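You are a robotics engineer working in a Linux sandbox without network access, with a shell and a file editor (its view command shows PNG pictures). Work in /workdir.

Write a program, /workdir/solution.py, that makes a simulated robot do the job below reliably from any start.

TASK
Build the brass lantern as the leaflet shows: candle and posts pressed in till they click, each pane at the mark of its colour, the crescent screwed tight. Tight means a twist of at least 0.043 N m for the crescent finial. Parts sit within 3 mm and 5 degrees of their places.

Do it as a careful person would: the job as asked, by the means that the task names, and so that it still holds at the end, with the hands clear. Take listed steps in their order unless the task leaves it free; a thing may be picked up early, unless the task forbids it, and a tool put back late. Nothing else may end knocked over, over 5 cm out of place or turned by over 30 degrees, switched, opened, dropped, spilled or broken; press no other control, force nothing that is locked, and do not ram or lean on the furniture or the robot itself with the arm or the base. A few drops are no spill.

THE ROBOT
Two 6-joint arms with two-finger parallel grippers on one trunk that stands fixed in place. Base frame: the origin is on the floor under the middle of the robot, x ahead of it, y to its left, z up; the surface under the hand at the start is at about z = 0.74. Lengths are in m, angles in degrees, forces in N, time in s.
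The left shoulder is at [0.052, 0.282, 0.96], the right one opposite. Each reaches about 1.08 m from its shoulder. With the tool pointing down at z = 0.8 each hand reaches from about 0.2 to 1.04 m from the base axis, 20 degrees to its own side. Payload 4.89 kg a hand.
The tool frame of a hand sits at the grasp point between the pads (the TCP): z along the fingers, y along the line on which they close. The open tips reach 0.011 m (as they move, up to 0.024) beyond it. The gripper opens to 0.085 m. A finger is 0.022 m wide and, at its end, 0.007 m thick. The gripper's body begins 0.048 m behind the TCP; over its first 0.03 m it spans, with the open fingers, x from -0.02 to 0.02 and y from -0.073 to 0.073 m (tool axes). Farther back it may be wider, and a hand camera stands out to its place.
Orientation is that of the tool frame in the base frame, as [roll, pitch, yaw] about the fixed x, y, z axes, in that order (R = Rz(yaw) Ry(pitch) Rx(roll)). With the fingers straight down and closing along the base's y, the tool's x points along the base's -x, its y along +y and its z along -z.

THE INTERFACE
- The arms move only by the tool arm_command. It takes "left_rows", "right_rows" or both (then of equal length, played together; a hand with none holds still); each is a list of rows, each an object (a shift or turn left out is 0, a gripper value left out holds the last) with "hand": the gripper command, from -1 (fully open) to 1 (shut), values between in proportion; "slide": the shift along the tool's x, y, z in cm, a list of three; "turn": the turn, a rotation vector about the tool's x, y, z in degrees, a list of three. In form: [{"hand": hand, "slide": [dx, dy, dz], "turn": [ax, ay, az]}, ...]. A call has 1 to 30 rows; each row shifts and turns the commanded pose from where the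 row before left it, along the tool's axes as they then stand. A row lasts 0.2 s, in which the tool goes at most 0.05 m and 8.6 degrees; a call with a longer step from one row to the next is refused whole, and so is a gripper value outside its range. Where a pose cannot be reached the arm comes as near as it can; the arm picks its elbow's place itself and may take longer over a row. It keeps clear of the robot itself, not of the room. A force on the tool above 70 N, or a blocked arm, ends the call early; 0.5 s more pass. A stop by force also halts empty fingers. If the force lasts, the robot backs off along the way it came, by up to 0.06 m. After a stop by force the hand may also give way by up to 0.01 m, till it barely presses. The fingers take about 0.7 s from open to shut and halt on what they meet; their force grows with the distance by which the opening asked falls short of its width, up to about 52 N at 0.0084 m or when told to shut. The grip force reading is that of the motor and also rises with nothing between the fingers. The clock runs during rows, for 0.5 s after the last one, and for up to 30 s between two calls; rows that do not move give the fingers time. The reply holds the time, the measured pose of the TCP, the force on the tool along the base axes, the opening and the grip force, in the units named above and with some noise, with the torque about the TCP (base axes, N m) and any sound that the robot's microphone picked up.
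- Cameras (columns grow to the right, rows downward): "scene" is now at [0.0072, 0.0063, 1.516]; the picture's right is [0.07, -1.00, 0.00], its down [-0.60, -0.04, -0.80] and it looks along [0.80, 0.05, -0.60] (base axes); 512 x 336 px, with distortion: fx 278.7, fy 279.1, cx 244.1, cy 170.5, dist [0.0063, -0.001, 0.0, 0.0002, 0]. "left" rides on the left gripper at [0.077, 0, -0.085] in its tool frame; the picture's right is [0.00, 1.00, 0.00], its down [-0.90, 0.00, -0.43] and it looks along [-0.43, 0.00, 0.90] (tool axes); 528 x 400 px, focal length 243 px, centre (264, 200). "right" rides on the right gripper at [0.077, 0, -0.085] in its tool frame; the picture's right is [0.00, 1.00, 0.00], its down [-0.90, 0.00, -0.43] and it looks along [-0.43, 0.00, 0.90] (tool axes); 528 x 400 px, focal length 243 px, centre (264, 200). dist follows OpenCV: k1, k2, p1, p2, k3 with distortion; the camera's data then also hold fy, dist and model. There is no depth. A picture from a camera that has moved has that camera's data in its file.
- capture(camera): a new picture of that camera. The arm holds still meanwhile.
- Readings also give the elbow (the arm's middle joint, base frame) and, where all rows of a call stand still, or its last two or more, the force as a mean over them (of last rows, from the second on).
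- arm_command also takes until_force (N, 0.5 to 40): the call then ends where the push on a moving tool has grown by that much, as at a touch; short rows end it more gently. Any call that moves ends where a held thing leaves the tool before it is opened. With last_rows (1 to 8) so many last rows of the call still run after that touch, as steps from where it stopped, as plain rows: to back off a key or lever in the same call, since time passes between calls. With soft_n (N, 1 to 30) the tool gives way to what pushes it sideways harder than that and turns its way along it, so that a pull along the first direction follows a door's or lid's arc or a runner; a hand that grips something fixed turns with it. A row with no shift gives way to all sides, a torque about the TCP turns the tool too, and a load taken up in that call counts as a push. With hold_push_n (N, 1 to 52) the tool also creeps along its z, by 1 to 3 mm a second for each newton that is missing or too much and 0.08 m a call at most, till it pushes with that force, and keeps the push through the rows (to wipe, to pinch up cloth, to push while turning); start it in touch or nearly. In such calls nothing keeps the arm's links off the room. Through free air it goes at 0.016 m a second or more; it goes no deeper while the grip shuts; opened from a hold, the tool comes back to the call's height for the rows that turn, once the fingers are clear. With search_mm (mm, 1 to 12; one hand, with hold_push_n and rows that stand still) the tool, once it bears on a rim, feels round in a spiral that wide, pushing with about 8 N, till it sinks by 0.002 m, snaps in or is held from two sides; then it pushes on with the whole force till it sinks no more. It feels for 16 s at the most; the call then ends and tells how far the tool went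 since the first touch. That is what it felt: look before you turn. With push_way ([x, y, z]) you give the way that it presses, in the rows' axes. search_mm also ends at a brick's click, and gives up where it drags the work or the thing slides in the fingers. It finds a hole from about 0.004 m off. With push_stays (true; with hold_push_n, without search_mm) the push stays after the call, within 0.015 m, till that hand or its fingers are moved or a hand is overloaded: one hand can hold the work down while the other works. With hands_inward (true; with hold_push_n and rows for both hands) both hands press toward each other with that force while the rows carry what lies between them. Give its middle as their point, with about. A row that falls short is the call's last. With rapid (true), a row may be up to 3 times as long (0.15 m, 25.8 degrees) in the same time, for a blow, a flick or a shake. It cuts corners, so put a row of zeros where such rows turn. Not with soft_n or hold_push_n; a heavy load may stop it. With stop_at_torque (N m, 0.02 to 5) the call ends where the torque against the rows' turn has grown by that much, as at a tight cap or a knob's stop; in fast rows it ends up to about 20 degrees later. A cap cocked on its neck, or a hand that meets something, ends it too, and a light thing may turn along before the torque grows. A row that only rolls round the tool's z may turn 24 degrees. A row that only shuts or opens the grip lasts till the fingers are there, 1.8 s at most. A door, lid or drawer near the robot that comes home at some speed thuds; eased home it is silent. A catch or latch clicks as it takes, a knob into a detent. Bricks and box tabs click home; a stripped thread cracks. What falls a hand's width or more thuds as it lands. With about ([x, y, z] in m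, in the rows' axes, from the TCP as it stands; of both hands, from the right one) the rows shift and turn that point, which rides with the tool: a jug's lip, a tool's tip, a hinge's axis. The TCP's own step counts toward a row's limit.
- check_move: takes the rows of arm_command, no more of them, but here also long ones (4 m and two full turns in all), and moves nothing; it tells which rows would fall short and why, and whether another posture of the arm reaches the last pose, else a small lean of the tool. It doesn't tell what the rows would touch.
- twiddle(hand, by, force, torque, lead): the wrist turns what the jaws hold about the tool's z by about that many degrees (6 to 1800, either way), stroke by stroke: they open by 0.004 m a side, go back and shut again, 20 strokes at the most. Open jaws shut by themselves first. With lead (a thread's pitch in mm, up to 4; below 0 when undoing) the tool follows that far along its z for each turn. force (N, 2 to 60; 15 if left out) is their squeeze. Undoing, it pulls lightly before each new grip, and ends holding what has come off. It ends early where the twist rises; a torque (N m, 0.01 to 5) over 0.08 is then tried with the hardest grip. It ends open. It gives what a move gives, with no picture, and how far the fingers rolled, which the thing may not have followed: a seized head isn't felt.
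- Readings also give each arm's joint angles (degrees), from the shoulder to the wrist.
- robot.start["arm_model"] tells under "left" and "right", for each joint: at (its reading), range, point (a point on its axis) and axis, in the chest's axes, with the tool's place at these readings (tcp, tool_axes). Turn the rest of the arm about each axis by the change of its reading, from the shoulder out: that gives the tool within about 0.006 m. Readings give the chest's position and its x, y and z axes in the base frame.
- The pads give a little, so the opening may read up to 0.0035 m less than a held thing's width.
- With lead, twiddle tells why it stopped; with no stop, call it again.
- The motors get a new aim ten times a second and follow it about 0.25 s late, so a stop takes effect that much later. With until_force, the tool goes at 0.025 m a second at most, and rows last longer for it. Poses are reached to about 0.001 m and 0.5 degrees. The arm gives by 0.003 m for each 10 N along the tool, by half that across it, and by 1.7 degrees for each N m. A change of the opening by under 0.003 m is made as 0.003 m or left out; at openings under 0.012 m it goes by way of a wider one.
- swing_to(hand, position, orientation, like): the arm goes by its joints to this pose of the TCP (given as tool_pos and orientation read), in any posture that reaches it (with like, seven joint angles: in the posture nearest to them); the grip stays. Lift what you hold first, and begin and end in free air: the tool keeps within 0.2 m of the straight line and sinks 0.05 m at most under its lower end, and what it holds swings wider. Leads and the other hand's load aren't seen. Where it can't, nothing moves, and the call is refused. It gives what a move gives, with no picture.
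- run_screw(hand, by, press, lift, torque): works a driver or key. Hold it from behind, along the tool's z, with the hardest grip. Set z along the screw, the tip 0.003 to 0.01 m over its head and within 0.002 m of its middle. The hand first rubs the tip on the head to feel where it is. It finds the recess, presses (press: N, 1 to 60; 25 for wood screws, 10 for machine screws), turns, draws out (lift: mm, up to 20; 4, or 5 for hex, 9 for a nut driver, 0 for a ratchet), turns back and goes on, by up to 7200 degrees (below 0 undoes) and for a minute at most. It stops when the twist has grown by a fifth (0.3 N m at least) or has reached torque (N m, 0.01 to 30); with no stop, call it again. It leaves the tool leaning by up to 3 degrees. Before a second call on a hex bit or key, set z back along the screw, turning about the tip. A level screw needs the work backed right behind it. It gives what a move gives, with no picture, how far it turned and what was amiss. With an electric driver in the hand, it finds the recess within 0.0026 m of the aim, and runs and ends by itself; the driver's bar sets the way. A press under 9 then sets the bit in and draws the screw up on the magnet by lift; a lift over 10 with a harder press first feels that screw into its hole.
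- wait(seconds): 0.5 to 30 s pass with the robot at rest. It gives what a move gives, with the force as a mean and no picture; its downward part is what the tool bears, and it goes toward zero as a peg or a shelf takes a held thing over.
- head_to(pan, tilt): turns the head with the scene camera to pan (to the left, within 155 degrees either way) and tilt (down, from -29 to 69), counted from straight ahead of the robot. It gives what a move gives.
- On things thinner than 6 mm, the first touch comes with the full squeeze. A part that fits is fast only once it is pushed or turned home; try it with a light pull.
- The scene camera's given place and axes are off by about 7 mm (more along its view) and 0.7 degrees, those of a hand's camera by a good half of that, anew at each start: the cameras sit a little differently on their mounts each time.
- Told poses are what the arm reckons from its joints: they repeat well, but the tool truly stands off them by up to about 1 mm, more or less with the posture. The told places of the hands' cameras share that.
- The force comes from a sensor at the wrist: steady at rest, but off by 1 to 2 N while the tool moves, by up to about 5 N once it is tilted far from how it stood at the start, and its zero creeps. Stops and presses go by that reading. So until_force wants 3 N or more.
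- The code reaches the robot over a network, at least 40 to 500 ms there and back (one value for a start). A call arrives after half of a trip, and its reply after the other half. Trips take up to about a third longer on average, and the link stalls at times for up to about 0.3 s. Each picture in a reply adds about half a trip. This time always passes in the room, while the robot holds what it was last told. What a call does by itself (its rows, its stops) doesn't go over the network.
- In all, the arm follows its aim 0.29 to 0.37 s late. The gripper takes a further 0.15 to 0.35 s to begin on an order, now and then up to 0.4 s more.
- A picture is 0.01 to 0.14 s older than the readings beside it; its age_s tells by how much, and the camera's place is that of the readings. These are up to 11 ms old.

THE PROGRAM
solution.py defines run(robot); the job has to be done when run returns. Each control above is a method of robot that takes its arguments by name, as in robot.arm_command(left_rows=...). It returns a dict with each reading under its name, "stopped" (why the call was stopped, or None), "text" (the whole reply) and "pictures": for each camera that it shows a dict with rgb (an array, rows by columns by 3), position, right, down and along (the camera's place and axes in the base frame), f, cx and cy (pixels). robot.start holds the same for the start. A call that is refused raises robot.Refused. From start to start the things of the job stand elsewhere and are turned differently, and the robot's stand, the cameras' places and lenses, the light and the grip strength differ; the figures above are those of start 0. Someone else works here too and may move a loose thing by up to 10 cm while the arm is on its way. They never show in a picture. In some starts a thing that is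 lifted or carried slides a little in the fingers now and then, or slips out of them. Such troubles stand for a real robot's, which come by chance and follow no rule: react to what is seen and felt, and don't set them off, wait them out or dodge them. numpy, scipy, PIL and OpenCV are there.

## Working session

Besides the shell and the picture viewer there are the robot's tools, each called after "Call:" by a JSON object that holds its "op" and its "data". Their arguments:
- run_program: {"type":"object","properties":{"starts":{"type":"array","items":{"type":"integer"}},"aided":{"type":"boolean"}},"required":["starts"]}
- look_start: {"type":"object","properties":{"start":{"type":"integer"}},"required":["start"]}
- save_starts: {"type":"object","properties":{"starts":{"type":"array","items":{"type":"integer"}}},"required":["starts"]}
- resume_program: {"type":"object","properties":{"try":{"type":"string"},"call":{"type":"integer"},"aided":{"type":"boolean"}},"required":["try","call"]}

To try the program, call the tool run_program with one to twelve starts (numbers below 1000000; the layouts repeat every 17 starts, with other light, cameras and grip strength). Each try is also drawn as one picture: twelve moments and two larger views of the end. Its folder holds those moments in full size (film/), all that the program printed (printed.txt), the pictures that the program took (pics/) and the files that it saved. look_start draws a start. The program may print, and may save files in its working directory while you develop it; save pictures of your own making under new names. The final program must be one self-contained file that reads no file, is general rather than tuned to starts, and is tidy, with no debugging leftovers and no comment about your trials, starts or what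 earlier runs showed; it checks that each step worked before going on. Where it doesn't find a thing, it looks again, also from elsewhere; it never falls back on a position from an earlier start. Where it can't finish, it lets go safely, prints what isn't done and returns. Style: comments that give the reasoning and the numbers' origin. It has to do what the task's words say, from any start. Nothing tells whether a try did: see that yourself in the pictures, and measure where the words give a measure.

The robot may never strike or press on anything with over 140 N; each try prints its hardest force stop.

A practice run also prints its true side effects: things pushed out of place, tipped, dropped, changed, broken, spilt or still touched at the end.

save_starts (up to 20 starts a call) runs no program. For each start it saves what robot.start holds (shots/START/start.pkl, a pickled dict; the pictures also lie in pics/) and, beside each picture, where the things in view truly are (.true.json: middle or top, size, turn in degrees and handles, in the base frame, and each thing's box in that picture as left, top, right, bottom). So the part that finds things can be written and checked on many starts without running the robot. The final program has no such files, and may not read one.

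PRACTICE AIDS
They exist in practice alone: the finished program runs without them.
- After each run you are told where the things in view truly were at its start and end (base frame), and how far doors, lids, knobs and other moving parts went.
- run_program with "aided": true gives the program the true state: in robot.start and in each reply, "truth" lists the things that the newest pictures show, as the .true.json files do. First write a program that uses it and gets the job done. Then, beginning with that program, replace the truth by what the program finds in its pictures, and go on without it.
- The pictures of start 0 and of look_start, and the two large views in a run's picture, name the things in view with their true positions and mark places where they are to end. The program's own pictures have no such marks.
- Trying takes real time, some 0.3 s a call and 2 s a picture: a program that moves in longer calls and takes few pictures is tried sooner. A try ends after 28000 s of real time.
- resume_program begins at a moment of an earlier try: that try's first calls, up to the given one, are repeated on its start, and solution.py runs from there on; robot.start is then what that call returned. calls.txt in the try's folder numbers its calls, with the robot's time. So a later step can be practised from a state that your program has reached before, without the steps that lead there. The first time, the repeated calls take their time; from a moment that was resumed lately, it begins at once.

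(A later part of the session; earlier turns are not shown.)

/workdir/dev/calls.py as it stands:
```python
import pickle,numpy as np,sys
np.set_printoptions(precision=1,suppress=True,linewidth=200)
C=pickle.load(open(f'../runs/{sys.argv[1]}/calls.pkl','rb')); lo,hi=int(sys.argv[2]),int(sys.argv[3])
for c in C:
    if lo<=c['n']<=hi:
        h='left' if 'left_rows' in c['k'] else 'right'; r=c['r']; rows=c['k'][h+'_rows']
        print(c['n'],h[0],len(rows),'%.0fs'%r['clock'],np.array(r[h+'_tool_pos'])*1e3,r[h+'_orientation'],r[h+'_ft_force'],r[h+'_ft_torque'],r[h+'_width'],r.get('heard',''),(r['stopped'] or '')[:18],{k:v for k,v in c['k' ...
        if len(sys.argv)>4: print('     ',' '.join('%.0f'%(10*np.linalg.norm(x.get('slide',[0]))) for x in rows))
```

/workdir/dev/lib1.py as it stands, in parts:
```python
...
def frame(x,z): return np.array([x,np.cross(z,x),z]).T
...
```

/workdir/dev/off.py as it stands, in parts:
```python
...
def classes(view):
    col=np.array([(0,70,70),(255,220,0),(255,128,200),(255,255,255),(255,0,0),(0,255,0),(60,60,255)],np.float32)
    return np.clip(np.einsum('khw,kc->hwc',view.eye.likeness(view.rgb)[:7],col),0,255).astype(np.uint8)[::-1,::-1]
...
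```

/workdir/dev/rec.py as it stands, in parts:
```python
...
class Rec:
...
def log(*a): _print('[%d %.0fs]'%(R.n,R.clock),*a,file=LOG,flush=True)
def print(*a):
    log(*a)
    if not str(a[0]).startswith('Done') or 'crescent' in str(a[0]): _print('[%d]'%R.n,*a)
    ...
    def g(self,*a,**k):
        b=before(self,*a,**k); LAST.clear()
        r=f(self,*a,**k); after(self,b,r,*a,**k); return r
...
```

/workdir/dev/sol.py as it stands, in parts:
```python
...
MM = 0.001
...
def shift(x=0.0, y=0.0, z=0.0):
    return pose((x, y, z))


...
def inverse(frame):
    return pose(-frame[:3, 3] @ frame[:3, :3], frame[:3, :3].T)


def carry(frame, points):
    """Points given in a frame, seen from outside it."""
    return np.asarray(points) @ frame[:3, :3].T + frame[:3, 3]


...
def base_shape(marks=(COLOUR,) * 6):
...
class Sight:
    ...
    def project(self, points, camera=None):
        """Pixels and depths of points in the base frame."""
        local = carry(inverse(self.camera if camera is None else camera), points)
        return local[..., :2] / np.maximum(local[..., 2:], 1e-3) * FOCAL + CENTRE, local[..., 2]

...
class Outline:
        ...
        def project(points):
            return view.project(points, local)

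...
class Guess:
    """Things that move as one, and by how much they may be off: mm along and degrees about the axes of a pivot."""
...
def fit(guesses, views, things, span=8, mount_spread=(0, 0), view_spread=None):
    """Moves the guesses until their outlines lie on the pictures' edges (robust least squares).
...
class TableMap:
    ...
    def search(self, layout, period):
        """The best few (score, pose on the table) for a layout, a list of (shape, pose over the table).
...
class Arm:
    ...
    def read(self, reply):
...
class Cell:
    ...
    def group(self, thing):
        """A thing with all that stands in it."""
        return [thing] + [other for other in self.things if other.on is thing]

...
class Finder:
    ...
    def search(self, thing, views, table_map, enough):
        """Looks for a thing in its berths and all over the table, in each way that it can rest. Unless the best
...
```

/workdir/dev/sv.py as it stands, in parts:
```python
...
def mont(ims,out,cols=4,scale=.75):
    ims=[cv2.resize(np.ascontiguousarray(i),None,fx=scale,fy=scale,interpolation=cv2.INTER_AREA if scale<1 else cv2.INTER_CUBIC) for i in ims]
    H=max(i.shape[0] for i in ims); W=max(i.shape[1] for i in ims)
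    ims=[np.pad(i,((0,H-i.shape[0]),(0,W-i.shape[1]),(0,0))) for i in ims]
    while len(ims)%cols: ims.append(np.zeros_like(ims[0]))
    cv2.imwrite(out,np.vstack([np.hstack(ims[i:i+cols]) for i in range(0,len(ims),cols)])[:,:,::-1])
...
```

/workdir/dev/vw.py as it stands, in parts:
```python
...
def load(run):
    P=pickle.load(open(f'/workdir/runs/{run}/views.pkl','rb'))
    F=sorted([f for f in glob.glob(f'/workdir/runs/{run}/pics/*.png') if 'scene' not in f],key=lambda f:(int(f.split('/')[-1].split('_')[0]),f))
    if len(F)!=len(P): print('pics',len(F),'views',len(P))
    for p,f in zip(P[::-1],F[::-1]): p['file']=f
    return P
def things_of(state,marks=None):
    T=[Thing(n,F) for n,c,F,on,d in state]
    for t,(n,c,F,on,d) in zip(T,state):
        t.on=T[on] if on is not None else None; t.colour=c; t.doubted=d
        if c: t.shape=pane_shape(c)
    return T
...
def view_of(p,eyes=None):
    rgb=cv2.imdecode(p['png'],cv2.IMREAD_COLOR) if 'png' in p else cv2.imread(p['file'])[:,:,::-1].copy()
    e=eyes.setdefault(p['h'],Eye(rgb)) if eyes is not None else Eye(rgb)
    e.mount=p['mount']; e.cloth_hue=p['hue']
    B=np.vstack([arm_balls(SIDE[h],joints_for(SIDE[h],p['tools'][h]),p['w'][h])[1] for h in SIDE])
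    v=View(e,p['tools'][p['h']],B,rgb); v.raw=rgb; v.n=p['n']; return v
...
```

```bash
cd /workdir && grep -n -B5 -A14 "didn't go in" runs/023_start49/log.txt | cut -c1-420 | head -40; grep -h "pick dome\|pick crown\|pick finial" runs/023*/log.txt | cut -c1-150 | head -30; cd dev; python calls.py 023_start38 655 668; python calls.py 023_start38 717 726
```

```text
61-[377 672s]  check pane 0.6 [[('pane', 31, 0.88), ('base', 875, 0.65)]] truth (array([-0.1,  0.2, -0.4]), 0)
62-[384 686s] pick pane right tilt 0 w 4.3 [] F [ 0.7 -0.1 -0.3]
63-[389 702s]  measure True rough [-2.2 -0.1  0.3 -0.1  0.9  0.2] base [-0.7  0.8 -0.3] [[(130, 0.69), (915, 0.73)]]
64-[393 707s]  measure True fine [-0.  -0.  -0.3 -0.  -0.1  0. ] base [ 0.5 -0.2 -0.1] [[(56, 0.55), (819, 0.64)]]
65-[404 724s]  press (False, False) start [-0.8  0.3] (-0.4 0.7 15.0|0 0 2) (-0.4 0.7 15.0|-0 -0 5) (-0.3 0.7 15.0|-0 -0 7) (-0.1 0.7 15.0|-1 -0 8) (-0.2 0.8 15.0|-0 0 5)
66:[406 727s] Trying again: the pane didn't go in.
67-[410 730s]  measure True rough [ -0.   -0.2 -11.3  -0.2   0.3   0.2] base [-0.2  0.2  0.1] [[(106, 0.75), (886, 0.73)]]
68-[414 736s]  measure True fine [ 0.  -0.  -0.   0.  -0.1 -0. ] base [ 0.3 -0.2 -0. ] [[(60, 0.38), (811, 0.65)]]
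69-[422 750s]  press (False, False) start [-0.  -0.3] (0.5 0.8 -4.4|0 0 -0) (0.5 0.7 -4.4|0 0 0)
70-[447 790s]  press (False, False) start [ 0.4 -0.3] (-0.6 -0.7 14.9|0 -1 1) (-0.6 -0.3 14.7|0 -2 1) (-0.5 -0.6 13.2|0 -1 1) (-0.9 -0.4 12.1|0 -2 1) (-0.9 -0.7 11.8|0 -1 1) (-0.7 -0.3 9.6|-0 -2 0) (-0.9 -0.7 9.3|0 -1 1) (-0.5 -1.1 7.4|-1 -0 1) (-0.7 -0.6 6.9|0 -2 1) (-1.0 -0.8 5.9|0 -1 0) (-0.7 -1.2 4.8|-1 -0 0) (-0.9 -0.7 4.3|0 -2 1) (-0.6 -1.0 3.8|-1 -1 3) (-0.8 -1.1 3.8|-0 -1 4) (-0.9 -1.2 3.8|-0 -1 6) (-0.9 -1.2
71-[458 809s]  press (False, False) start [ 0.4 -0.2] (0.1 0.5 -3.3|0 0 -0) (0.2 0.5 -3.1|0 0 -0) (-0.1 0.5 -4.8|0 0 0) (-0.1 0.5 -4.8|0 0 0)
72-[468 827s]  press (False, False) start [0.9 0.5] (-0.0 1.2 -2.9|2 2 -1) (0.4 1.1 -3.8|1 2 1) (0.7 1.4 -3.9|1 1 -0)
73-[479 847s]  press (False, False) start [ 0.2 -0.3] (-0.8 -0.5 -2.5|-0 -1 0) (-0.8 -0.6 -2.6|-0 -1 0) (-1.1 -0.4 -4.3|-1 -0 -0) (-1.1 -0.5 -4.3|-0 -0 0)
74-[491 868s]  press (False, False) start [-0.4 -0.6] (-0.2 0.4 -0.4|0 0 1) (-0.1 0.3 -1.5|0 -0 1) (0.0 0.5 -2.2|0 0 0) (0.0 0.4 -3.5|0 -0 1) (0.0 0.4 -3.6|0 0 0)
75-[500 884s]  press (np.True_, False) start [ 0.  -0.9] (-0.0 -0.0 1.8|1 2 2) (0.2 0.1 1.7|1 2 4)
76-[505 890s]  check pane 1.7 [[('pane', 53, 0.64), ('base', 770, 0.68)]] truth (array([ 0.3,  0.4, -0.3]), 2)
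77-[512 903s] pick pane right tilt 0 w 4.3 [] F [ 0.2 -0.1 -0.8]
78-[516 908s]  measure True rough [-0.2 -0.1  0.1 -0.1 -0.1  0.2] base [ 1.7 -0.4  0.1] [[(135, 0.62), (1197, 0.7)], [(134, 0.62), (1195, 0.7)], [(137, 0.62), (1196, 0.7)], [(132, 0.63), (1195, 0.7)], [(140, 0.53), (1197, 0.7)], [(127, 0.46), (1198, 0.7)], [(145, 0.48), (1195, 0.7)], [(137, 0.62), (1194, 0.7)], [(133, 0.63), (1196, 0.7)], [(134, 0.62), (1195, 0.7)]]
79-[520 916s]  measure True fine [0. 0. 0. 0. 0. 0.] base [-0.3  0.2  0.1] [[(70, 0.34), (1071, 0.66)]]
80-[527 930s]  press (np.True_, False) start [-0.3  0.3] (-0.7 0.1 -0.3|0 0 2)
--
86-[561 991s]  check pane 1.8 [[('pane', 33, 0.77), ('base', 776, 0.7)]] truth (array([-0.5, -1.9, -0.6]), 2)
87-[568 1003s] pick pane right tilt 0 w 4.3 [] F [ 0.8  0.2 -0.1]
88-[572 1011s]  measure True rough [-1.8 -0.2 -2.5 -0.3  0.1  0.2] base [ 0.   1.5 -0. ] [[(145, 0.68), (1218, 0.61)]]
89-[576 1016s]  measure True fine [-0.4  0.1  1.   0.   0.2  0. ] base [-0.6 -0.4  0.4] [[(71, 0.42), (1066, 0.53)]]
90-[585 1032s]  press (False, False) start [ 0.2 -0. ] (0.5 -0.3 14.1|-0 -0 3) (0.6 -0.2 14.0|-0 0 5) (0.7 -0.2 14.0|-0 -0 7) (0.8 -0.1 14.0|-1 -0 9) (0.2 -0.1 14.1|1 0 5)
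91:[587 1034s] Trying again: the pane didn't go in.
92-[590 1036s]  measure True rough [ 0.8 -0.1 -0.3 -0.1 -0.3  0. ] base [ 0.6  0.2 -0.3] [[(135, 0.73), (1186, 0.61)]]
93-[594 1042s]  measure True fine [-0.6  0.1  1.1  0.   0.2  0. ] base [-0.5 -0.3  0.3] [[(79, 0.41), (1074, 0.55)]]
94-[603 1057s]  press (False, False) start [0.1 0.1] (0.0 0.2 14.9|-1 -0 3) (0.0 0.2 14.8|-1 -0 5) (-0.3 0.3 14.9|0 -0 7) (0.1 -0.2 14.8|-1 -1 9) (-0.4 -0.2 14.9|1 -1 5)
95-[622 1086s]  press (False, False) start [0.6 0.1] (0.2 0.8 20.3|-0 1 2) (0.2 0.8 20.2|-0 1 4) (0.0 1.3 18.9|-1 0 4) (-0.1 1.1 18.7|-1 1 4) (-0.2 1.1 17.6|-1 1 4) (-0.1 1.0 16.3|-1 1 4) (-0.2 1.4 15.3|-1 0 4) (-0.1 1.0 14.9|-2 1 4) (-0.2 1.0 14.9|-2 1 6) (-0.1 1.5 14.8|-2 -0 8) (-0.1 1.3 14.9|-2 0 10) (-0.3 1.6 14.8|-2 -0 6)
96-[630 1099s]  press (np.True_, False) start [0.2 0.4] (-0.1 -0.4 -0.9|1 -1 3)
97-[635 1105s]  check pane 2.4 [[('pane', 71, 0.5), ('base', 1026, 0.6)]] truth (array([-1. ,  0. ,  0.3]), 2)
98-[642 1119s] pick pane right tilt 0 w 4.3 [] F [ 0.8 -0.1 -0.1]
99-[646 1125s]  measure True rough [-0.7 -0.2  1.2 -0.3  1.4  0.2] base [-0.4  0.3  0.2] [[(129, 0.76), (1184, 0.66)]]
100-[650 1130s]  measure True fine [0. 0. 0. 0. 0. 0.] base [ 0.1  0.1 -0.3] [[(37, 0.33), (1069, 0.57)]]
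101-[658 1145s]  press (np.True_, False) start [0.8 0.8] (0.6 -0.2 1.3|0 0 3) (0.6 -0.2 1.3|0 0 3)
102-[663 1151s]  check pane 1.6 [[('pane', 42, 0.41), ('base', 997, 0.64)]] truth (array([-0.4, -1.2,  0.2]), 0)
103-[663 1151s] Done: panes.
104-[663 1151s] cpu 65 mem 200
[34 70s] pick finial left tilt 0 w 22.8 [] F [ 0.3  0.1 -0.8]
[529 986s] pick crown left tilt 0 w 26.1 [] F [-0.1 -1.9 -0.8]
[560 1044s] pick dome right tilt 36 w 20.7 [] F [-0.6  1.  -2.2]
[591 1105s] pick finial left tilt 0 w 22.8 [] F [-0.3 -1.8  0.5]
[505 825s] pick crown left tilt 0 w 26.0 [] F [-0.7  0.  -1.2]
[535 875s] pick dome right tilt 24 w 20.8 [] F [ 0.1 -0.1 -0.7]
[566 932s] pick finial right tilt 16 w 22.8 [] F [ 0.5 -0.4 -0.5]
[523 943s] pick crown left tilt 12 w 26.0 [] F [ 0.4 -0.3 -0.7]
[554 996s] pick dome right tilt 0 w 20.8 [] F [-1.4  0.9 -1.3]
[586 1058s] pick finial right tilt 0 w 22.9 [] F [-1.1  1.3  0.6]
[34 72s] pick finial right tilt 0 w 22.8 [] F [-0.2 -0.6 -0.9]
[528 1006s] pick crown left tilt 12 w 26.0 [] F [ 0.3  0.  -1.7]
[558 1062s] pick dome right tilt 12 w 20.7 [] F [-0.3 -0.7 -2.2]
[589 1126s] pick finial right tilt 1 w 22.8 [] F [ 0.   0.3 -1. ]
[40 100s] pick dome right tilt 0 w 20.7 [] F [ 0.1 -0.3 -0.5]
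[781 1406s] pick crown left tilt 36 w 26.0 [] F [-0.1  0.9 -3.1]
[812 1468s] pick dome right tilt 0 w 20.7 [] F [ 0.2 -0.5 -1.2]
[845 1540s] pick finial right tilt 28 w 22.8 [] F [-1.7 -1.2  0. ]
[496 866s] pick crown left tilt 12 w 26.0 [] F [-0.8  0.2 -1.1]
[533 925s] pick dome right tilt 12 w 20.7 [] F [-0.9 -0.3 -0.4]
[564 982s] pick finial right tilt 29 w 22.8 [] F [-0.5 -1.9  1.1]
[581 1129s] pick crown left tilt 24 w 25.9 [] F [-0.4  0.1 -1.8]
[609 1184s] pick dome right tilt 36 w 20.5 [] F [-0.1  0.  -0.1]
[640 1248s] pick finial left tilt 0 w 22.7 [] F [-0.3  0.4 -1.4]
[524 912s] pick crown left tilt 0 w 26.0 [] F [-0.3 -0.9 -0.7]
[555 963s] pick dome right tilt 24 w 20.8 [] F [ 0.5  0.2 -1. ]
[586 1021s] pick finial right tilt 0 w 22.9 [] F [ 0.8 -0.1 -0.5]
[671 1171s] pick crown left tilt 0 w 25.9 [] F [ 0.5 -0.2 -2.4]
[709 1235s] pick dome right tilt 0 w 20.9 [] F [ 0.8  0.1 -1.2]
[741 1298s] pick finial right tilt 16 w 22.9 [] F [ 1.   0.6 -0.6]
655 l 11 1081s [704.5 -26.7 980.3] [179.4, -0.8, -71.8] [-1.3, 0.1, 0.5] [0.0, -0.16, 0.03] 0.004  stopped in row 11  {'until_force': 4}
656 l 3 1082s [704.1 -26.8 980.3] [179.5, -0.5, -71.8] [-0.1, 0.2, -0.6] [0.0, -0.25, 0.04] 0.004   {}
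657 l 4 1083s [704.2 -26.8 980.3] [179.5, -0.5, -71.8] [-1.5, 0.5, 2.1] [-0.01, -0.23, 0.03] 0.004   {}
658 l 4 1085s [704.2 -26.8 980.2] [179.5, -0.6, -71.8] [-1.4, 0.2, 2.5] [-0.01, -0.24, 0.03] 0.004   {}
659 l 4 1086s [704.1 -26.8 980.1] [179.6, -0.6, -71.8] [-2.1, 0.5, 4.3] [-0.03, -0.27, 0.04] 0.004   {}
660 l 4 1088s [704.1 -26.8 980. ] [179.6, -0.7, -71.8] [-2.3, 0.8, 6.2] [-0.03, -0.27, 0.03] 0.004   {}
661 l 4 1090s [703.4 -26.9 979.4] [179.8, -0.9, -71.8] [-0.9, 1.2, 8.1] [-0.13, -0.38, 0.04] 0.004   {}
662 l 4 1091s [703.7 -27.  979.5] [179.6, -0.8, -71.8] [-1.1, 0.2, 4.7] [-0.09, -0.33, 0.02] 0.004   {}
663 l 30 1098s [702.8 -31.  979.3] [-179.9, -1.3, 78.0] [0.0, 2.3, 1.3] [0.15, -0.24, 0.02] 0.004   {'hold_push_n': 2, 'stop_at_torque': 0.08}
664 l 7 1100s [701.3 -29.6 978.9] [-179.9, -1.0, 29.2] [1.5, 0.8, 2.2] [0.01, -0.21, 0.02] 0.004   {'hold_push_n': 2, 'stop_at_torque': 0.08}
665 l 1 1102s [701.3 -29.6 978.8] [-179.9, -1.1, 29.3] [-0.7, -0.1, 0.0] [0.01, -0.11, 0.02] 0.0448   {}
666 l 9 1105s [701.2 -29.7 978.2] [179.8, 0.9, -150.9] [-0.5, 0.2, -0.1] [-0.02, -0.09, 0.01] 0.0448   {}
667 l 1 1106s [703.4 -29.5 978.7] [179.8, -0.4, -150.5] [-0.8, -0.5, 0.1] [0.06, -0.12, 0.02] 0.0448   {}
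668 l 1 1108s [703.4 -29.3 979. ] [179.8, -0.4, -150.5] [-1.2, 1.2, 1.2] [0.08, -0.11, 0.02] 0.004   {}
717 l 1 1216s [704.4 -29.8 972.7] [179.9, 0.1, -152.5] [-0.5, -0.4, 0.4] [0.05, -0.08, 0.03] 0.0448   {}
718 l 1 1218s [704.5 -29.6 973.7] [179.9, 0.1, -152.5] [-1.4, 1.4, 2.3] [0.08, -0.13, 0.02] 0.004   {}
719 l 18 1221s [704.  -29.4 973.4] [179.9, 0.1, 109.1] [-0.5, -0.6, 0.4] [0.01, -0.12, -0.01] 0.004  stopped in row 11  {'hold_push_n': 2, 'stop_at_torque': 0.08}
720 l 6 1223s [704.1 -29.5 973.4] [-180.0, 0.0, 109.2] [-1.2, -0.1, 0.0] [0.02, -0.11, 0.01] 0.004   {}
721 l 4 1224s [704.1 -29.4 973.4] [179.9, 0.1, 108.1] [-0.4, -0.3, 0.2] [0.03, -0.1, 0.03] 0.004   {}
722 l 4 1226s [704.1 -29.5 973.4] [179.9, 0.1, 107.3] [-0.4, -0.4, 0.0] [0.03, -0.07, 0.04] 0.004   {}
723 l 4 1227s [704.1 -29.4 973.4] [179.9, 0.0, 106.3] [-0.7, -0.2, 0.2] [0.06, -0.1, 0.04] 0.004   {}
724 l 4 1229s [704.  -29.3 973.4] [-180.0, 0.0, 105.4] [-1.4, 0.3, 0.0] [0.06, -0.13, 0.09] 0.004   {}
725 l 4 1230s [703.5 -29.1 973.4] [180.0, 0.0, 104.8] [-1.5, 1.1, 0.3] [0.06, -0.12, 0.22] 0.004   {}
726 l 10 1233s [703.8 -30.  973.3] [180.0, 0.0, 104.3] [-0.5, -0.3, 0.3] [0.04, -0.1, 0.02] 0.008   {}
```

```bash
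cd /workdir/dev && cat > st2.py <<'E'
import re,sys,glob,collections,numpy as np
np.set_printoptions(precision=1,suppress=True,linewidth=220)
for f in sum([sorted(glob.glob(f'../runs/{p}*/log.txt')) for p in sys.argv[1:]],[]):
    kind=None; V=[]
    for l in open(f):
        m=re.search(r'\] pick (\w+) (\w+)',l)
        if m: kind=m.group(1); V=[]
        if ' close ' in l and 'True' in l: V=[]
        m=re.search(r'measure True \w+ \[([^\]]*)\] base \[([^\]]*)\]',l)
        if m: V.append(np.array(m.group(1).split(),float))
        if '  press' in l and V:
            T=np.array([[float(x) for x in re.split('[ |]',t)] for t in re.findall(r'\(([-\d. ]+\|[-\d ]+)\)',l)])
            v=np.sum(V,0); V=[]
            if abs(v[:3]).max()>2.4 or abs(v[3:5]).max()>2.5: print(f.split('/')[2],l.split(']')[0],kind,v,'True' in l.split('start')[0],'last',T[-1,:3])
E
python st2.py 018 023
```

```text
018_start11 [323 610s pane [-0.2 -0.4 -4.4  0.2  0.2 -1.1] True last [0.5 0.4 0.9]
018_start11 [375 709s pane [  0.8   0.3 -10.4   0.3  -0.6  -1. ] True last [-0.3 -0.7  0.6]
023_start35 [434 805s pane [-0.9 -0.4 -4.3 -0.1  1.6  0. ] True last [0.5 0.9 0.9]
023_start35 [489 909s pane [-0.9  0.1 -3.7  0.   0.2  0. ] True last [ 0.  -0.5 -1.3]
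023_start35 [620 1166s finial [-1.1  0.  -2.5  0.   2.1  0. ] True last [ 0.4 -0.5  0.4]
023_start36 [253 517s post [ 0.2 -0.7 -4.9  0.1  0.2  0.4] True last [-0.3  0.4 -0.4]
023_start38 [598 990s finial [-1.   0.3  4.8  0.  -1.3 -0.1] False last [-1.  -0.3  2.9]
023_start41 [164 341s post [-0.4  0.3  3.1 -0.9 -0.2 -1.3] False last [ 0.1 -0.4  3.5]
023_start42 [455 798s pane [-0.1  0.  -2.8  0.  -0.1  0. ] True last [ 0.2 -0.4 -0. ]
023_start43 [143 291s post [ 0.2  0.4 -2.9  0.2 -0.2 -1.4] True last [-0.2  0.2 -3.1]
023_start43 [312 606s post [-0.1  0.9 -2.9  0.3  0.1  0. ] True last [-0.  -0.2  0.3]
023_start43 [459 899s pane [-1.8  0.1 -4.2  0.2  0.8  0.2] True last [-0.1 -0.  -0.6]
023_start43 [568 1104s pane [  0.5  -0.5 -18.4  -0.2   0.6   0.2] True last [-0.5 -0.1  0.6]
023_start47 [615 1084s finial [ 0.1 -0.1  2.9  0.   0.5  0. ] True last [-0.  -0.   1.2]
023_start49 [422 750s pane [  0.   -0.2 -11.3  -0.2   0.2   0.2] False last [ 0.5  0.7 -4.4]
023_start49 [771 1359s finial [ 0.1  0.1  3.   0.  -2.8  0. ] True last [-0.3 -0.3  1.1]
```

```bash
cd /workdir/dev && cat > t23.py <<'E'
from vw import *
run=sys.argv[1]; lo,hi=int(sys.argv[2]),int(sys.argv[3])
P=load(run)
for k,p in enumerate(P):
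    if lo<=p['n']<=hi and p['load']:
        T=things_of(p['state'])
        for h,i in p['load'].items():
            t=T[i]; c=[x for x in p['truth'] if t.name in x['name'] and 'rack' not in x['name']]
            if not c: continue
            x=min(c,key=lambda x:np.linalg.norm(x['centre']-t.middle)); tool=p['tools'][h]
            print(p['n'],p['h'],h,t.name,'truth in tool',carry(inverse(tool),x['centre'])*1e3,'believed',carry(inverse(tool),t.middle)*1e3,x['tilt'])
E
python t23.py 023_start49 380 600; python t23.py 023_start43 550 570;  python t23.py 023_start41 140 200
```

```text
388 right right pane truth in tool [-1.12 -0.49 46.69] believed [-0.19  0.   46.85] 0
389 left right pane truth in tool [-1.12 -0.49 46.69] believed [-0.19  0.   46.85] 0
392 right right pane truth in tool [-0.73  0.08 47.  ] believed [-1.65 -0.02 46.58] 1
393 left right pane truth in tool [-0.73  0.08 47.  ] believed [-1.65 -0.02 46.58] 1
409 right right pane truth in tool [-0.71 -0.06 46.8 ] believed [-1.73  0.03 46.92] 1
410 left right pane truth in tool [-0.71 -0.06 46.8 ] believed [-1.73  0.03 46.92] 1
413 right right pane truth in tool [-0.71 -0.05 47.1 ] believed [-1.67  0.08 58.2 ] 1
414 left right pane truth in tool [-0.71 -0.05 47.1 ] believed [-1.67  0.08 58.2 ] 1
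515 right right pane truth in tool [ 0.37 -0.1  46.91] believed [ 0.05 -0.   46.85] 1
516 left right pane truth in tool [ 0.37 -0.1  46.91] believed [ 0.05 -0.   46.85] 1
519 right right pane truth in tool [-0.18 -0.52 47.1 ] believed [-0.26 -0.04 46.79] 0
520 left right pane truth in tool [-0.18 -0.52 47.1 ] believed [-0.26 -0.04 46.79] 0
543 right right pane truth in tool [-0.68 -0.12 46.3 ] believed [-0.36  0.   46.15] 0
544 left right pane truth in tool [-0.68 -0.12 46.3 ] believed [-0.36  0.   46.15] 0
547 right right pane truth in tool [-0.81  0.08 45.41] believed [-1.55 -0.03 45.48] 1
548 left right pane truth in tool [-0.81  0.08 45.41] believed [-1.55 -0.03 45.48] 1
571 right right pane truth in tool [ 0.1   0.95 46.42] believed [ 0.12 -0.   46.55] 1
572 left right pane truth in tool [ 0.1   0.95 46.42] believed [ 0.12 -0.   46.55] 1
575 right right pane truth in tool [ 0.15  0.48 47.1 ] believed [-1.6  -0.01 49.  ] 1
576 left right pane truth in tool [-0.76  0.08 47.1 ] believed [-1.6  -0.01 49.  ] 1
589 right right pane truth in tool [-0.33 -0.16 46.7 ] believed [-1.84 -0.12 47.99] 1
590 left right pane truth in tool [ 0.59  0.24 46.71] believed [-1.84 -0.12 47.99] 1
593 right right pane truth in tool [ 0.01  0.31 47.1 ] believed [-1.35 -0.04 48.26] 1
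594 left right pane truth in tool [ 0.01  0.31 47.1 ] believed [-1.35 -0.04 48.26] 1
556 right right pane truth in tool [-0.37 -0.09 65.8 ] believed [-0.08  0.   46.65] 0
557 left right pane truth in tool [-0.37 -0.09 65.8 ] believed [-0.08  0.   46.65] 0
560 right right pane truth in tool [-0.36  0.57 65.7 ] believed [ 1.08  0.28 65.02] 0
561 left right pane truth in tool [-0.36  0.57 65.7 ] believed [ 1.08  0.28 65.02] 0
148 right right post truth in tool [-0.48 -0.3  37.6 ] believed [-0.16 -0.   37.7 ] 0
149 left right post truth in tool [-0.48 -0.3  37.6 ] believed [-0.16 -0.   37.7 ] 0
152 right right post truth in tool [-0.02 -0.2  37.8 ] believed [ 1.45  0.16 34.48] 1
153 left right post truth in tool [-0.02 -0.2  37.8 ] believed [ 1.45  0.16 34.48] 1
169 right right post truth in tool [-0.07  0.03 37.2 ] believed [ 1.2   0.11 34.61] 1
170 left right post truth in tool [-0.07  0.03 37.2 ] believed [ 1.2   0.11 34.61] 1
173 right right post truth in tool [-0.34 -0.43 37.9 ] believed [ 1.79  0.17 33.88] 1
174 left right post truth in tool [-0.34 -0.43 37.9 ] believed [ 1.79  0.17 33.88] 1
```

```bash
cd /workdir/dev && cat > t24.py <<'E'
# offline: all rough measures, all hypotheses -> meas.pkl
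from vw import *
import re
from multiprocessing import Pool
def cases(run):
    P=load(run); L=open(f'../runs/{run}/log.txt').read()
    rough=[int(n) for n in re.findall(r'\[(\d+) \d+s\]  measure \w+ rough',L)]
    for n in rough:
        k=next((k for k,p in enumerate(P) if p['n']==n),None)
        if k is None or not P[k]['load']: continue
        yield P[k-1],P[k]
def setup(p,q):
    T=things_of(q['state']); marks=pickle.load(open(p['file'].split('/pics')[0]+'/state_base.pkl','rb'))['marks']; T[0].shape=base_shape(tuple(marks))
    (h,i),=q['load'].items(); t=T[i]; tool=q['tools'][h]
    c=[x for x in p['truth']+q['truth'] if t.name in x['name'] and 'rack' not in x['name']]
    x=min(c,key=lambda x:np.linalg.norm(x['centre']-t.middle)) if c else None
    return T,t,tool,h,[view_of(p),view_of(q)],x
def one(run):
    out=[]
    for p,q in cases(run):
        T,t,tool,h,V,x=setup(p,q)
        if x is None or p['h']!=h: continue
        pivot=tool@shift(z=.012); exp=t.frame; G=[T[0]]+[o for o in T if o.on is T[0]]; F0=[o.frame for o in G]; res=[]
        for z,sp in [(0,(1,1,.7,3,4,6)),(0,(4,1,5,3,6,6)),(6,(2,1,3,3,6,6)),(12,(2,1,3,3,6,6)),(18,(2,1,3,3,6,6))]:
            sp=np.array(sp,float)
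            if q['w'][h]<.006: sp*=(1,.4,1,.2,1,.1)
            for o,f in zip(G,F0): o.frame=f
            t.frame=shift(z=-z*MM)@exp; g=[Guess([t],sp,pivot),Guess(G,(2,2,0,0,0,1))]
            fit(g,V,T,8,view_spread=[.1,1.2])
            res.append([g[0].points,g[0].support,*(carry(inverse(tool),t.middle)-carry(inverse(tool),x['centre']))*1e3,(t.frame[2,3]-exp[2,3])*1e3])
        t.frame=exp
        out.append((run,q['n'],t.name,(carry(inverse(tool),t.middle)-carry(inverse(tool),x['centre']))*1e3,np.array(res)))
    return out
if __name__=='__main__':
    runs=[r.split('/')[-2] for pat in sys.argv[1:] for r in sorted(glob.glob(f'/workdir/runs/{pat}*/state_base.pkl'))]
    with Pool(2) as p: R=sum(p.map(one,runs,1),[])
    pickle.dump(R,open('meas.pkl','wb')); print(len(R))
E
export OMP_NUM_THREADS=1 OPENBLAS_NUM_THREADS=1; time python t24.py 023 018_start11 2>&1 | tail -5
```

```text
177
real	3m3.055s
user	5m22.399s
sys	0m16.199s
```

```bash
cd /workdir/dev && cat > t25.py <<'E'
import pickle,numpy as np
np.set_printoptions(precision=1,suppress=True,linewidth=220)
R=pickle.load(open('meas.pkl','rb'))
for kind in ('candle','post','pane','crown','dome','finial'):
    r=[x for x in R if x[2]==kind and abs(x[3][2])<1.6]
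    print(kind,len(r),'prior',np.mean([x[3] for x in r],0),np.std([x[3] for x in r],0),*[('h%d'%k,np.mean([x[4][k,2:5] for x in r],0),np.std([x[4][k,2:5] for x in r],0)) for k in (0,1)])
for x in R:
    a=x[4]
    if abs(x[3][2])>=1.6 or abs(a[1,4])>2 or (a[1:,0]*a[1:,1]).max()>1.08*a[0,0]*a[0,1]: print(x[0],x[1],x[2],'prior',x[3],' | '.join('%d %.2f a%d x%.1f z%.1f'%(p,s,p*s,ex,ez) for p,s,ex,ey,ez,dz in a))
E
python t25.py
```

```text
candle 12 prior [ 0.2 -0.1 -0.4] [0.4 0.3 0.5] ('h0', array([-0.1,  0. , -0.4]), array([0.5, 0.3, 0.5])) ('h1', array([-0.2,  0. , -0.4]), array([0.6, 0.3, 0.5]))
post 66 prior [0.3 0.1 0. ] [0.6 0.5 0.3] ('h0', array([-0.2,  0.1, -0.4]), array([0.8, 0.5, 0.5])) ('h1', array([-0.1,  0.1, -1. ]), array([1. , 0.5, 0.9]))
pane 61 prior [0.2 0.1 0. ] [0.7 0.4 0.4] ('h0', array([-0. ,  0.1, -0.1]), array([0.6, 0.4, 0.5])) ('h1', array([-0.1,  0. ,  0.1]), array([0.7, 0.4, 1.8]))
crown 11 prior [ 0.5 -0.1  0.1] [0.7 0.4 0.5] ('h0', array([ 0.5,  0.2, -0.8]), array([0.7, 0.4, 0.8])) ('h1', array([ 0.5,  0.2, -0.7]), array([0.7, 0.5, 1.1]))
dome 11 prior [-0.2 -0.  -0.1] [0.5 0.4 0.5] ('h0', array([ 0.2, -0.2, -0.8]), array([0.6, 0.3, 0.9])) ('h1', array([ 0.3, -0.1, -1. ]), array([0.7, 0.3, 1. ]))
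finial 3 prior [-0.3 -0.1  0.6] [0.3 0.3 0.4] ('h0', array([-0.7, -0.1, -0.2]), array([0.3, 0.3, 0.6])) ('h1', array([-0.1, -0.1, -2. ]), array([0.4, 0.2, 1.8]))
023_start35 150 post prior [-0.4 -1.2 -0.2] 60 0.57 a34 x-0.3 z-1.0 | 62 0.58 a35 x0.1 z-2.3 | 57 0.50 a28 x-0.1 z1.2 | 63 0.35 a21 x-0.6 z5.7 | 65 0.29 a18 x0.1 z15.5
023_start35 422 pane prior [-0.2  0.1 -5.7] 116 0.62 a72 x-0.3 z-4.3 | 115 0.63 a72 x-0.6 z-1.0 | 116 0.64 a74 x-0.5 z-0.8 | 115 0.63 a72 x-0.4 z-0.3 | 116 0.50 a58 x-0.5 z9.3
023_start35 478 pane prior [ 0.3 -0.2 -3.1] 119 0.60 a70 x1.3 z-2.4 | 119 0.63 a75 x1.5 z0.9 | 119 0.63 a74 x1.5 z1.5 | 120 0.65 a77 x1.4 z2.1 | 120 0.64 a76 x1.4 z2.5
023_start36 236 post prior [ 1.6 -0.1 -5.8] 90 0.77 a69 x1.1 z-4.5 | 87 0.91 a78 x0.5 z-0.3 | 88 0.91 a79 x0.5 z-0.2 | 86 0.92 a79 x0.5 z-0.0 | 84 0.83 a69 x0.6 z1.4
023_start38 239 post prior [0.2 0.2 0.1] 56 0.89 a49 x-1.4 z0.6 | 58 0.93 a53 x-2.7 z1.9 | 60 0.90 a53 x-2.2 z3.2 | 58 0.74 a42 x-2.0 z7.3 | 73 0.64 a46 x-2.5 z13.4
023_start38 541 dome prior [ 0.6 -0.2 -0.2] 142 0.51 a72 x1.2 z-1.9 | 140 0.52 a73 x1.4 z-2.4 | 140 0.53 a73 x1.4 z-2.4 | 131 0.33 a42 x5.1 z-1.1 | 124 0.12 a14 x5.7 z13.5
023_start38 583 finial prior [-0.7 -0.6  0.2] 43 0.72 a30 x-1.0 z-0.9 | 45 0.84 a37 x0.5 z-4.5 | 44 0.84 a36 x0.2 z-3.9 | 44 0.84 a36 x-0.0 z-3.5 | 50 0.36 a17 x-5.4 z17.1
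023_start39 223 post prior [ 0.2 -0.6 -2.4] 85 0.82 a69 x1.0 z-2.0 | 83 0.81 a66 x1.0 z-1.7 | 86 0.83 a71 x0.9 z-1.2 | 81 0.68 a55 x1.2 z1.6 | 88 0.51 a44 x0.8 z12.2
023_start39 471 pane prior [0.  0.1 0.3] 112 0.75 a84 x-0.8 z0.8 | 115 0.78 a89 x-1.3 z2.7 | 115 0.75 a86 x-1.2 z3.1 | 114 0.76 a86 x-1.3 z3.2 | 112 0.52 a57 x-1.3 z17.6
023_start40 280 post prior [ 0.5  0.5 -0.1] 73 0.86 a62 x0.7 z-0.9 | 71 0.91 a64 x1.3 z-2.5 | 67 0.79 a52 x1.0 z0.7 | 62 0.75 a46 x0.6 z6.6 | 59 0.60 a35 x0.9 z18.6
023_start41 149 post prior [0.3 0.3 0.1] 78 0.83 a65 x0.7 z-0.8 | 76 0.87 a65 x1.9 z-3.1 | 79 0.84 a66 x1.4 z-1.9 | 82 0.66 a53 x1.3 z4.5 | 79 0.54 a42 x0.8 z13.9
023_start41 170 post prior [ 1.3  0.1 -2.6] 77 0.85 a65 x1.6 z-2.7 | 75 0.86 a64 x1.9 z-3.3 | 78 0.86 a66 x1.4 z-2.4 | 80 0.65 a51 x1.8 z3.6 | 77 0.58 a44 x1.2 z14.5
023_start41 394 post prior [ 1.6  0.3 -3.5] 76 0.89 a67 x2.1 z-3.6 | 75 0.89 a66 x2.1 z-3.6 | 77 0.89 a68 x1.9 z-3.0 | 82 0.75 a61 x2.1 z-0.7 | 83 0.54 a45 x1.5 z13.4
023_start41 432 post prior [ 0.2 -0.1 -0.1] 48 0.64 a30 x0.4 z-0.1 | 51 0.67 a34 x0.8 z1.0 | 53 0.65 a34 x0.6 z2.8 | 51 0.52 a26 x-0.6 z9.3 | 55 0.49 a26 x-1.6 z15.8
023_start41 728 pane prior [ 0.3 -0.3 -0.4] 165 0.61 a100 x-0.2 z0.6 | 168 0.61 a103 x-0.1 z2.1 | 167 0.61 a101 x-0.2 z2.4 | 167 0.61 a101 x-0.1 z2.8 | 161 0.46 a73 x-0.3 z16.6
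023_start42 443 pane prior [ 0.7 -0.1 -3. ] 136 0.73 a99 x1.3 z-2.0 | 131 0.74 a96 x1.4 z-0.3 | 132 0.74 a98 x1.4 z-0.1 | 128 0.71 a90 x1.5 z3.1 | 129 0.71 a91 x1.5 z3.6
023_start43 121 post prior [-0.3 -0.2 -4.1] 85 0.86 a73 x0.2 z-2.9 | 87 0.89 a77 x-0.3 z-1.0 | 87 0.90 a78 x-0.3 z-0.8 | 90 0.84 a75 x-0.3 z0.1 | 79 0.70 a55 x-1.0 z8.7
023_start43 293 post prior [ 0.2 -0.2 -3.7] 82 0.85 a69 x0.8 z-2.4 | 84 0.85 a71 x0.2 z-0.9 | 86 0.82 a70 x0.3 z0.4 | 85 0.71 a60 x0.2 z3.7 | 86 0.62 a53 x-0.1 z11.1
023_start43 450 pane prior [ 1.3 -0.2 -3.9] 114 0.80 a91 x0.2 z-2.5 | 121 0.81 a98 x-0.3 z0.5 | 119 0.80 a95 x-0.4 z0.8 | 118 0.81 a95 x-0.5 z1.3 | 116 0.69 a80 x-0.7 z11.9
023_start43 557 pane prior [  0.3   0.1 -19.1] 128 0.55 a70 x1.1 z-19.2 | 124 0.57 a70 x1.5 z-19.2 | 114 0.70 a79 x1.3 z-1.2 | 114 0.70 a79 x1.3 z-0.8 | 114 0.70 a80 x1.3 z-0.5
023_start49 183 post prior [-0.1  0.2 -0.4] 89 0.78 a69 x-0.5 z-1.2 | 89 0.80 a71 x-0.8 z-2.1 | 87 0.78 a68 x-0.5 z-1.5 | 86 0.56 a47 x-1.0 z7.6 | 96 0.51 a48 x-0.7 z15.9
023_start49 410 pane prior [-1.   0.1  0.1] 125 0.75 a93 x-0.7 z-0.1 | 106 0.75 a79 x-1.0 z11.4 | 108 0.75 a80 x-1.0 z11.3 | 106 0.75 a79 x-1.1 z11.8 | 106 0.74 a78 x-1.1 z12.3
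023_start49 572 pane prior [ 0.  -1.   0.1] 147 0.66 a96 x-1.4 z0.7 | 145 0.68 a98 x-1.7 z2.6 | 145 0.68 a98 x-1.6 z2.7 | 146 0.68 a98 x-1.6 z3.2 | 136 0.49 a66 x-1.7 z17.5
023_start49 715 dome prior [-0.4 -0.1 -0.7] 89 0.51 a45 x-0.5 z-1.9 | 90 0.53 a47 x-0.4 z-2.1 | 90 0.53 a47 x-0.4 z-2.0 | 93 0.42 a39 x1.2 z-0.0 | 79 0.07 a5 x1.7 z11.8
023_start50 515 crown prior [ 1.  -0.4 -0.4] 214 0.68 a144 x0.9 z-0.9 | 214 0.68 a145 x0.9 z-0.9 | 249 0.67 a167 x1.1 z-0.4 | 227 0.55 a125 x1.4 z1.2 | 219 0.41 a89 x2.5 z20.6
018_start11 311 pane prior [-0.6  0.6 -4.5] 124 0.80 a99 x-0.6 z-3.7 | 121 0.89 a108 x-0.7 z-0.4 | 120 0.89 a106 x-0.7 z-0.1 | 119 0.88 a104 x-0.8 z0.5 | 115 0.78 a89 x-0.5 z12.7
018_start11 363 pane prior [ -0.9  -0.7 -10.9] 157 0.73 a115 x-1.5 z-10.9 | 154 0.82 a126 x-1.5 z-0.0 | 153 0.83 a126 x-1.5 z-0.1 | 152 0.82 a125 x-1.5 z0.3 | 144 0.76 a110 x-1.5 z9.2
018_start11 424 pane prior [-1.  -0.2  0.6] 128 0.74 a94 x-0.9 z0.7 | 131 0.73 a95 x-1.0 z2.1 | 127 0.72 a91 x-1.1 z3.8 | 126 0.71 a89 x-1.1 z4.8 | 117 0.61 a71 x-1.1 z18.1
```

```bash
cd /workdir/dev && python calls.py 023_start39 186 190 v; python calls.py 023_start43 323 328 v; python calls.py 023_start36 264 267 v; cat > t26.py <<'E'
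from vw import *
run=sys.argv[1]; P=load(run); ims=[]; c=np.array([float(x) for x in sys.argv[2].split(',')])
for p in P:
    if int(sys.argv[3])<=p['n']<=int(sys.argv[4]):
        v=view_of(p); px=v.project(c[None])[0][0]; lo=np.clip(px-70,0,np.array([528,400])-140).astype(int)
        for im in (v.raw,classes(v)[::-1,::-1]): ims.append(cv2.resize(im[lo[1]:lo[1]+140,lo[0]:lo[0]+140][::-1,::-1].copy(),None,fx=2.5,fy=2.5,interpolation=cv2.INTER_CUBIC))
        print(p['n'],[(x['centre'],x['tilt']) for x in p['truth'] if x['name']=='post' and x['tilt']>5])
mont(ims,'/workdir/view/a.png',4,1)
E
python t26.py 023_start36 .8,.324,.76 267 287
```

```text
186 l 3 338s [820.4 321.9 843.9] [-179.8, -0.1, -167.1] [0.7, 0.0, 0.8] [0.0, 0.11, 0.02] 0.0291   {'until_force': 4}
      2 2 2
187 l 1 339s [820.4 321.9 843.9] [-179.9, -0.1, -166.6] [0.3, 0.2, 0.7] [0.02, 0.06, 0.02] 0.0127   {}
      0
188 l 6 341s [820.  321.7 874.2] [-179.8, -0.1, -166.6] [-0.2, 0.2, -1.7] [-0.03, -0.01, 0.0] 0.0127   {}
      5 5 5 5 5 5
189 l 20 347s [815.1 -43.8 907.6] [179.8, -0.3, 152.2] [0.7, -0.3, -0.2] [0.04, 0.11, 0.02] 0.0 thud, thud stopped in row 19  {}
      15 30 38 40 40 38 0 33 33 34 34 35 35 36 36 37 37 37 38 20
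190 l 14 350s [ 549.   339.9 1019.5] [-179.9, 0.1, -179.9] [0.2, -0.6, -0.2] [0.09, 0.02, 0.01] 0.0   {}
      38 40 40 39 39 39 39 38 38 38 38 38 39 24
323 r 4 626s [ 805.  -325.2  844.3] [-179.9, 0.2, -114.2] [-0.4, -0.3, 0.0] [0.04, -0.08, 0.01] 0.0179   {'until_force': 4}
      2 2 2 2
324 r 1 628s [ 805.  -325.2  844.1] [-179.9, 0.2, -114.2] [-0.7, -0.5, 0.0] [0.07, -0.1, 0.02] 0.0045   {}
      0
325 r 6 630s [ 804.7 -325.   874.1] [-179.9, 0.2, -114.2] [-0.4, 0.0, -1.0] [0.0, -0.06, -0.01] 0.0045   {}
      5 5 5 5 5 5
326 l 14 634s [ 550.7  340.9 1018.7] [-179.7, 0.3, 179.7] [0.2, 0.1, 0.3] [-0.04, 0.04, 0.05] 0.0291   {}
      20 22 36 42 41 40 40 39 38 37 36 35 34 4
327 r 17 637s [ 671.3 -296.8  901. ] [-179.9, 0.2, -108.8] [0.4, -0.7, -0.3] [0.11, 0.05, 0.02] 0.0  stopped in row 9 ( {}
      10 14 18 26 41 25 0 34 34 34 34 34 34 19 19 22 7
328 r 11 640s [ 549.5 -340.6 1019.6] [-180.0, 0.1, 180.0] [-0.2, -0.3, -0.5] [0.06, -0.02, 0.0] 0.0   {}
      18 18 18 17 17 17 17 17 16 16 5
264 l 1 537s [908.4 324.6 844.2] [-179.8, -0.1, 160.5] [0.1, 0.5, -0.2] [-0.02, 0.03, -0.01] 0.0127   {}
      0
265 l 6 539s [908.2 324.4 874.4] [-179.8, -0.1, 160.5] [0.3, 0.5, -1.0] [-0.04, 0.04, -0.03] 0.0127   {}
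      5 5 5 5 5 5
266 l 13 542s [778.7 339.5 903.6] [-179.8, 0.1, 160.5] [0.3, 0.3, -0.1] [-0.01, 0.06, 0.02] 0.0  stopped in row 6 ( {}
      13 19 26 35 41 0 38 39 39 40 41 41 16
267 l 7 544s [ 549.   339.7 1020.7] [180.0, -0.1, -179.8] [0.3, 0.1, 0.0] [0.0, 0.05, -0.02] 0.0   {}
      39 38 38 37 37 36 36
271 []
273 []
277 []
279 []
282 []
284 []
286 []
```

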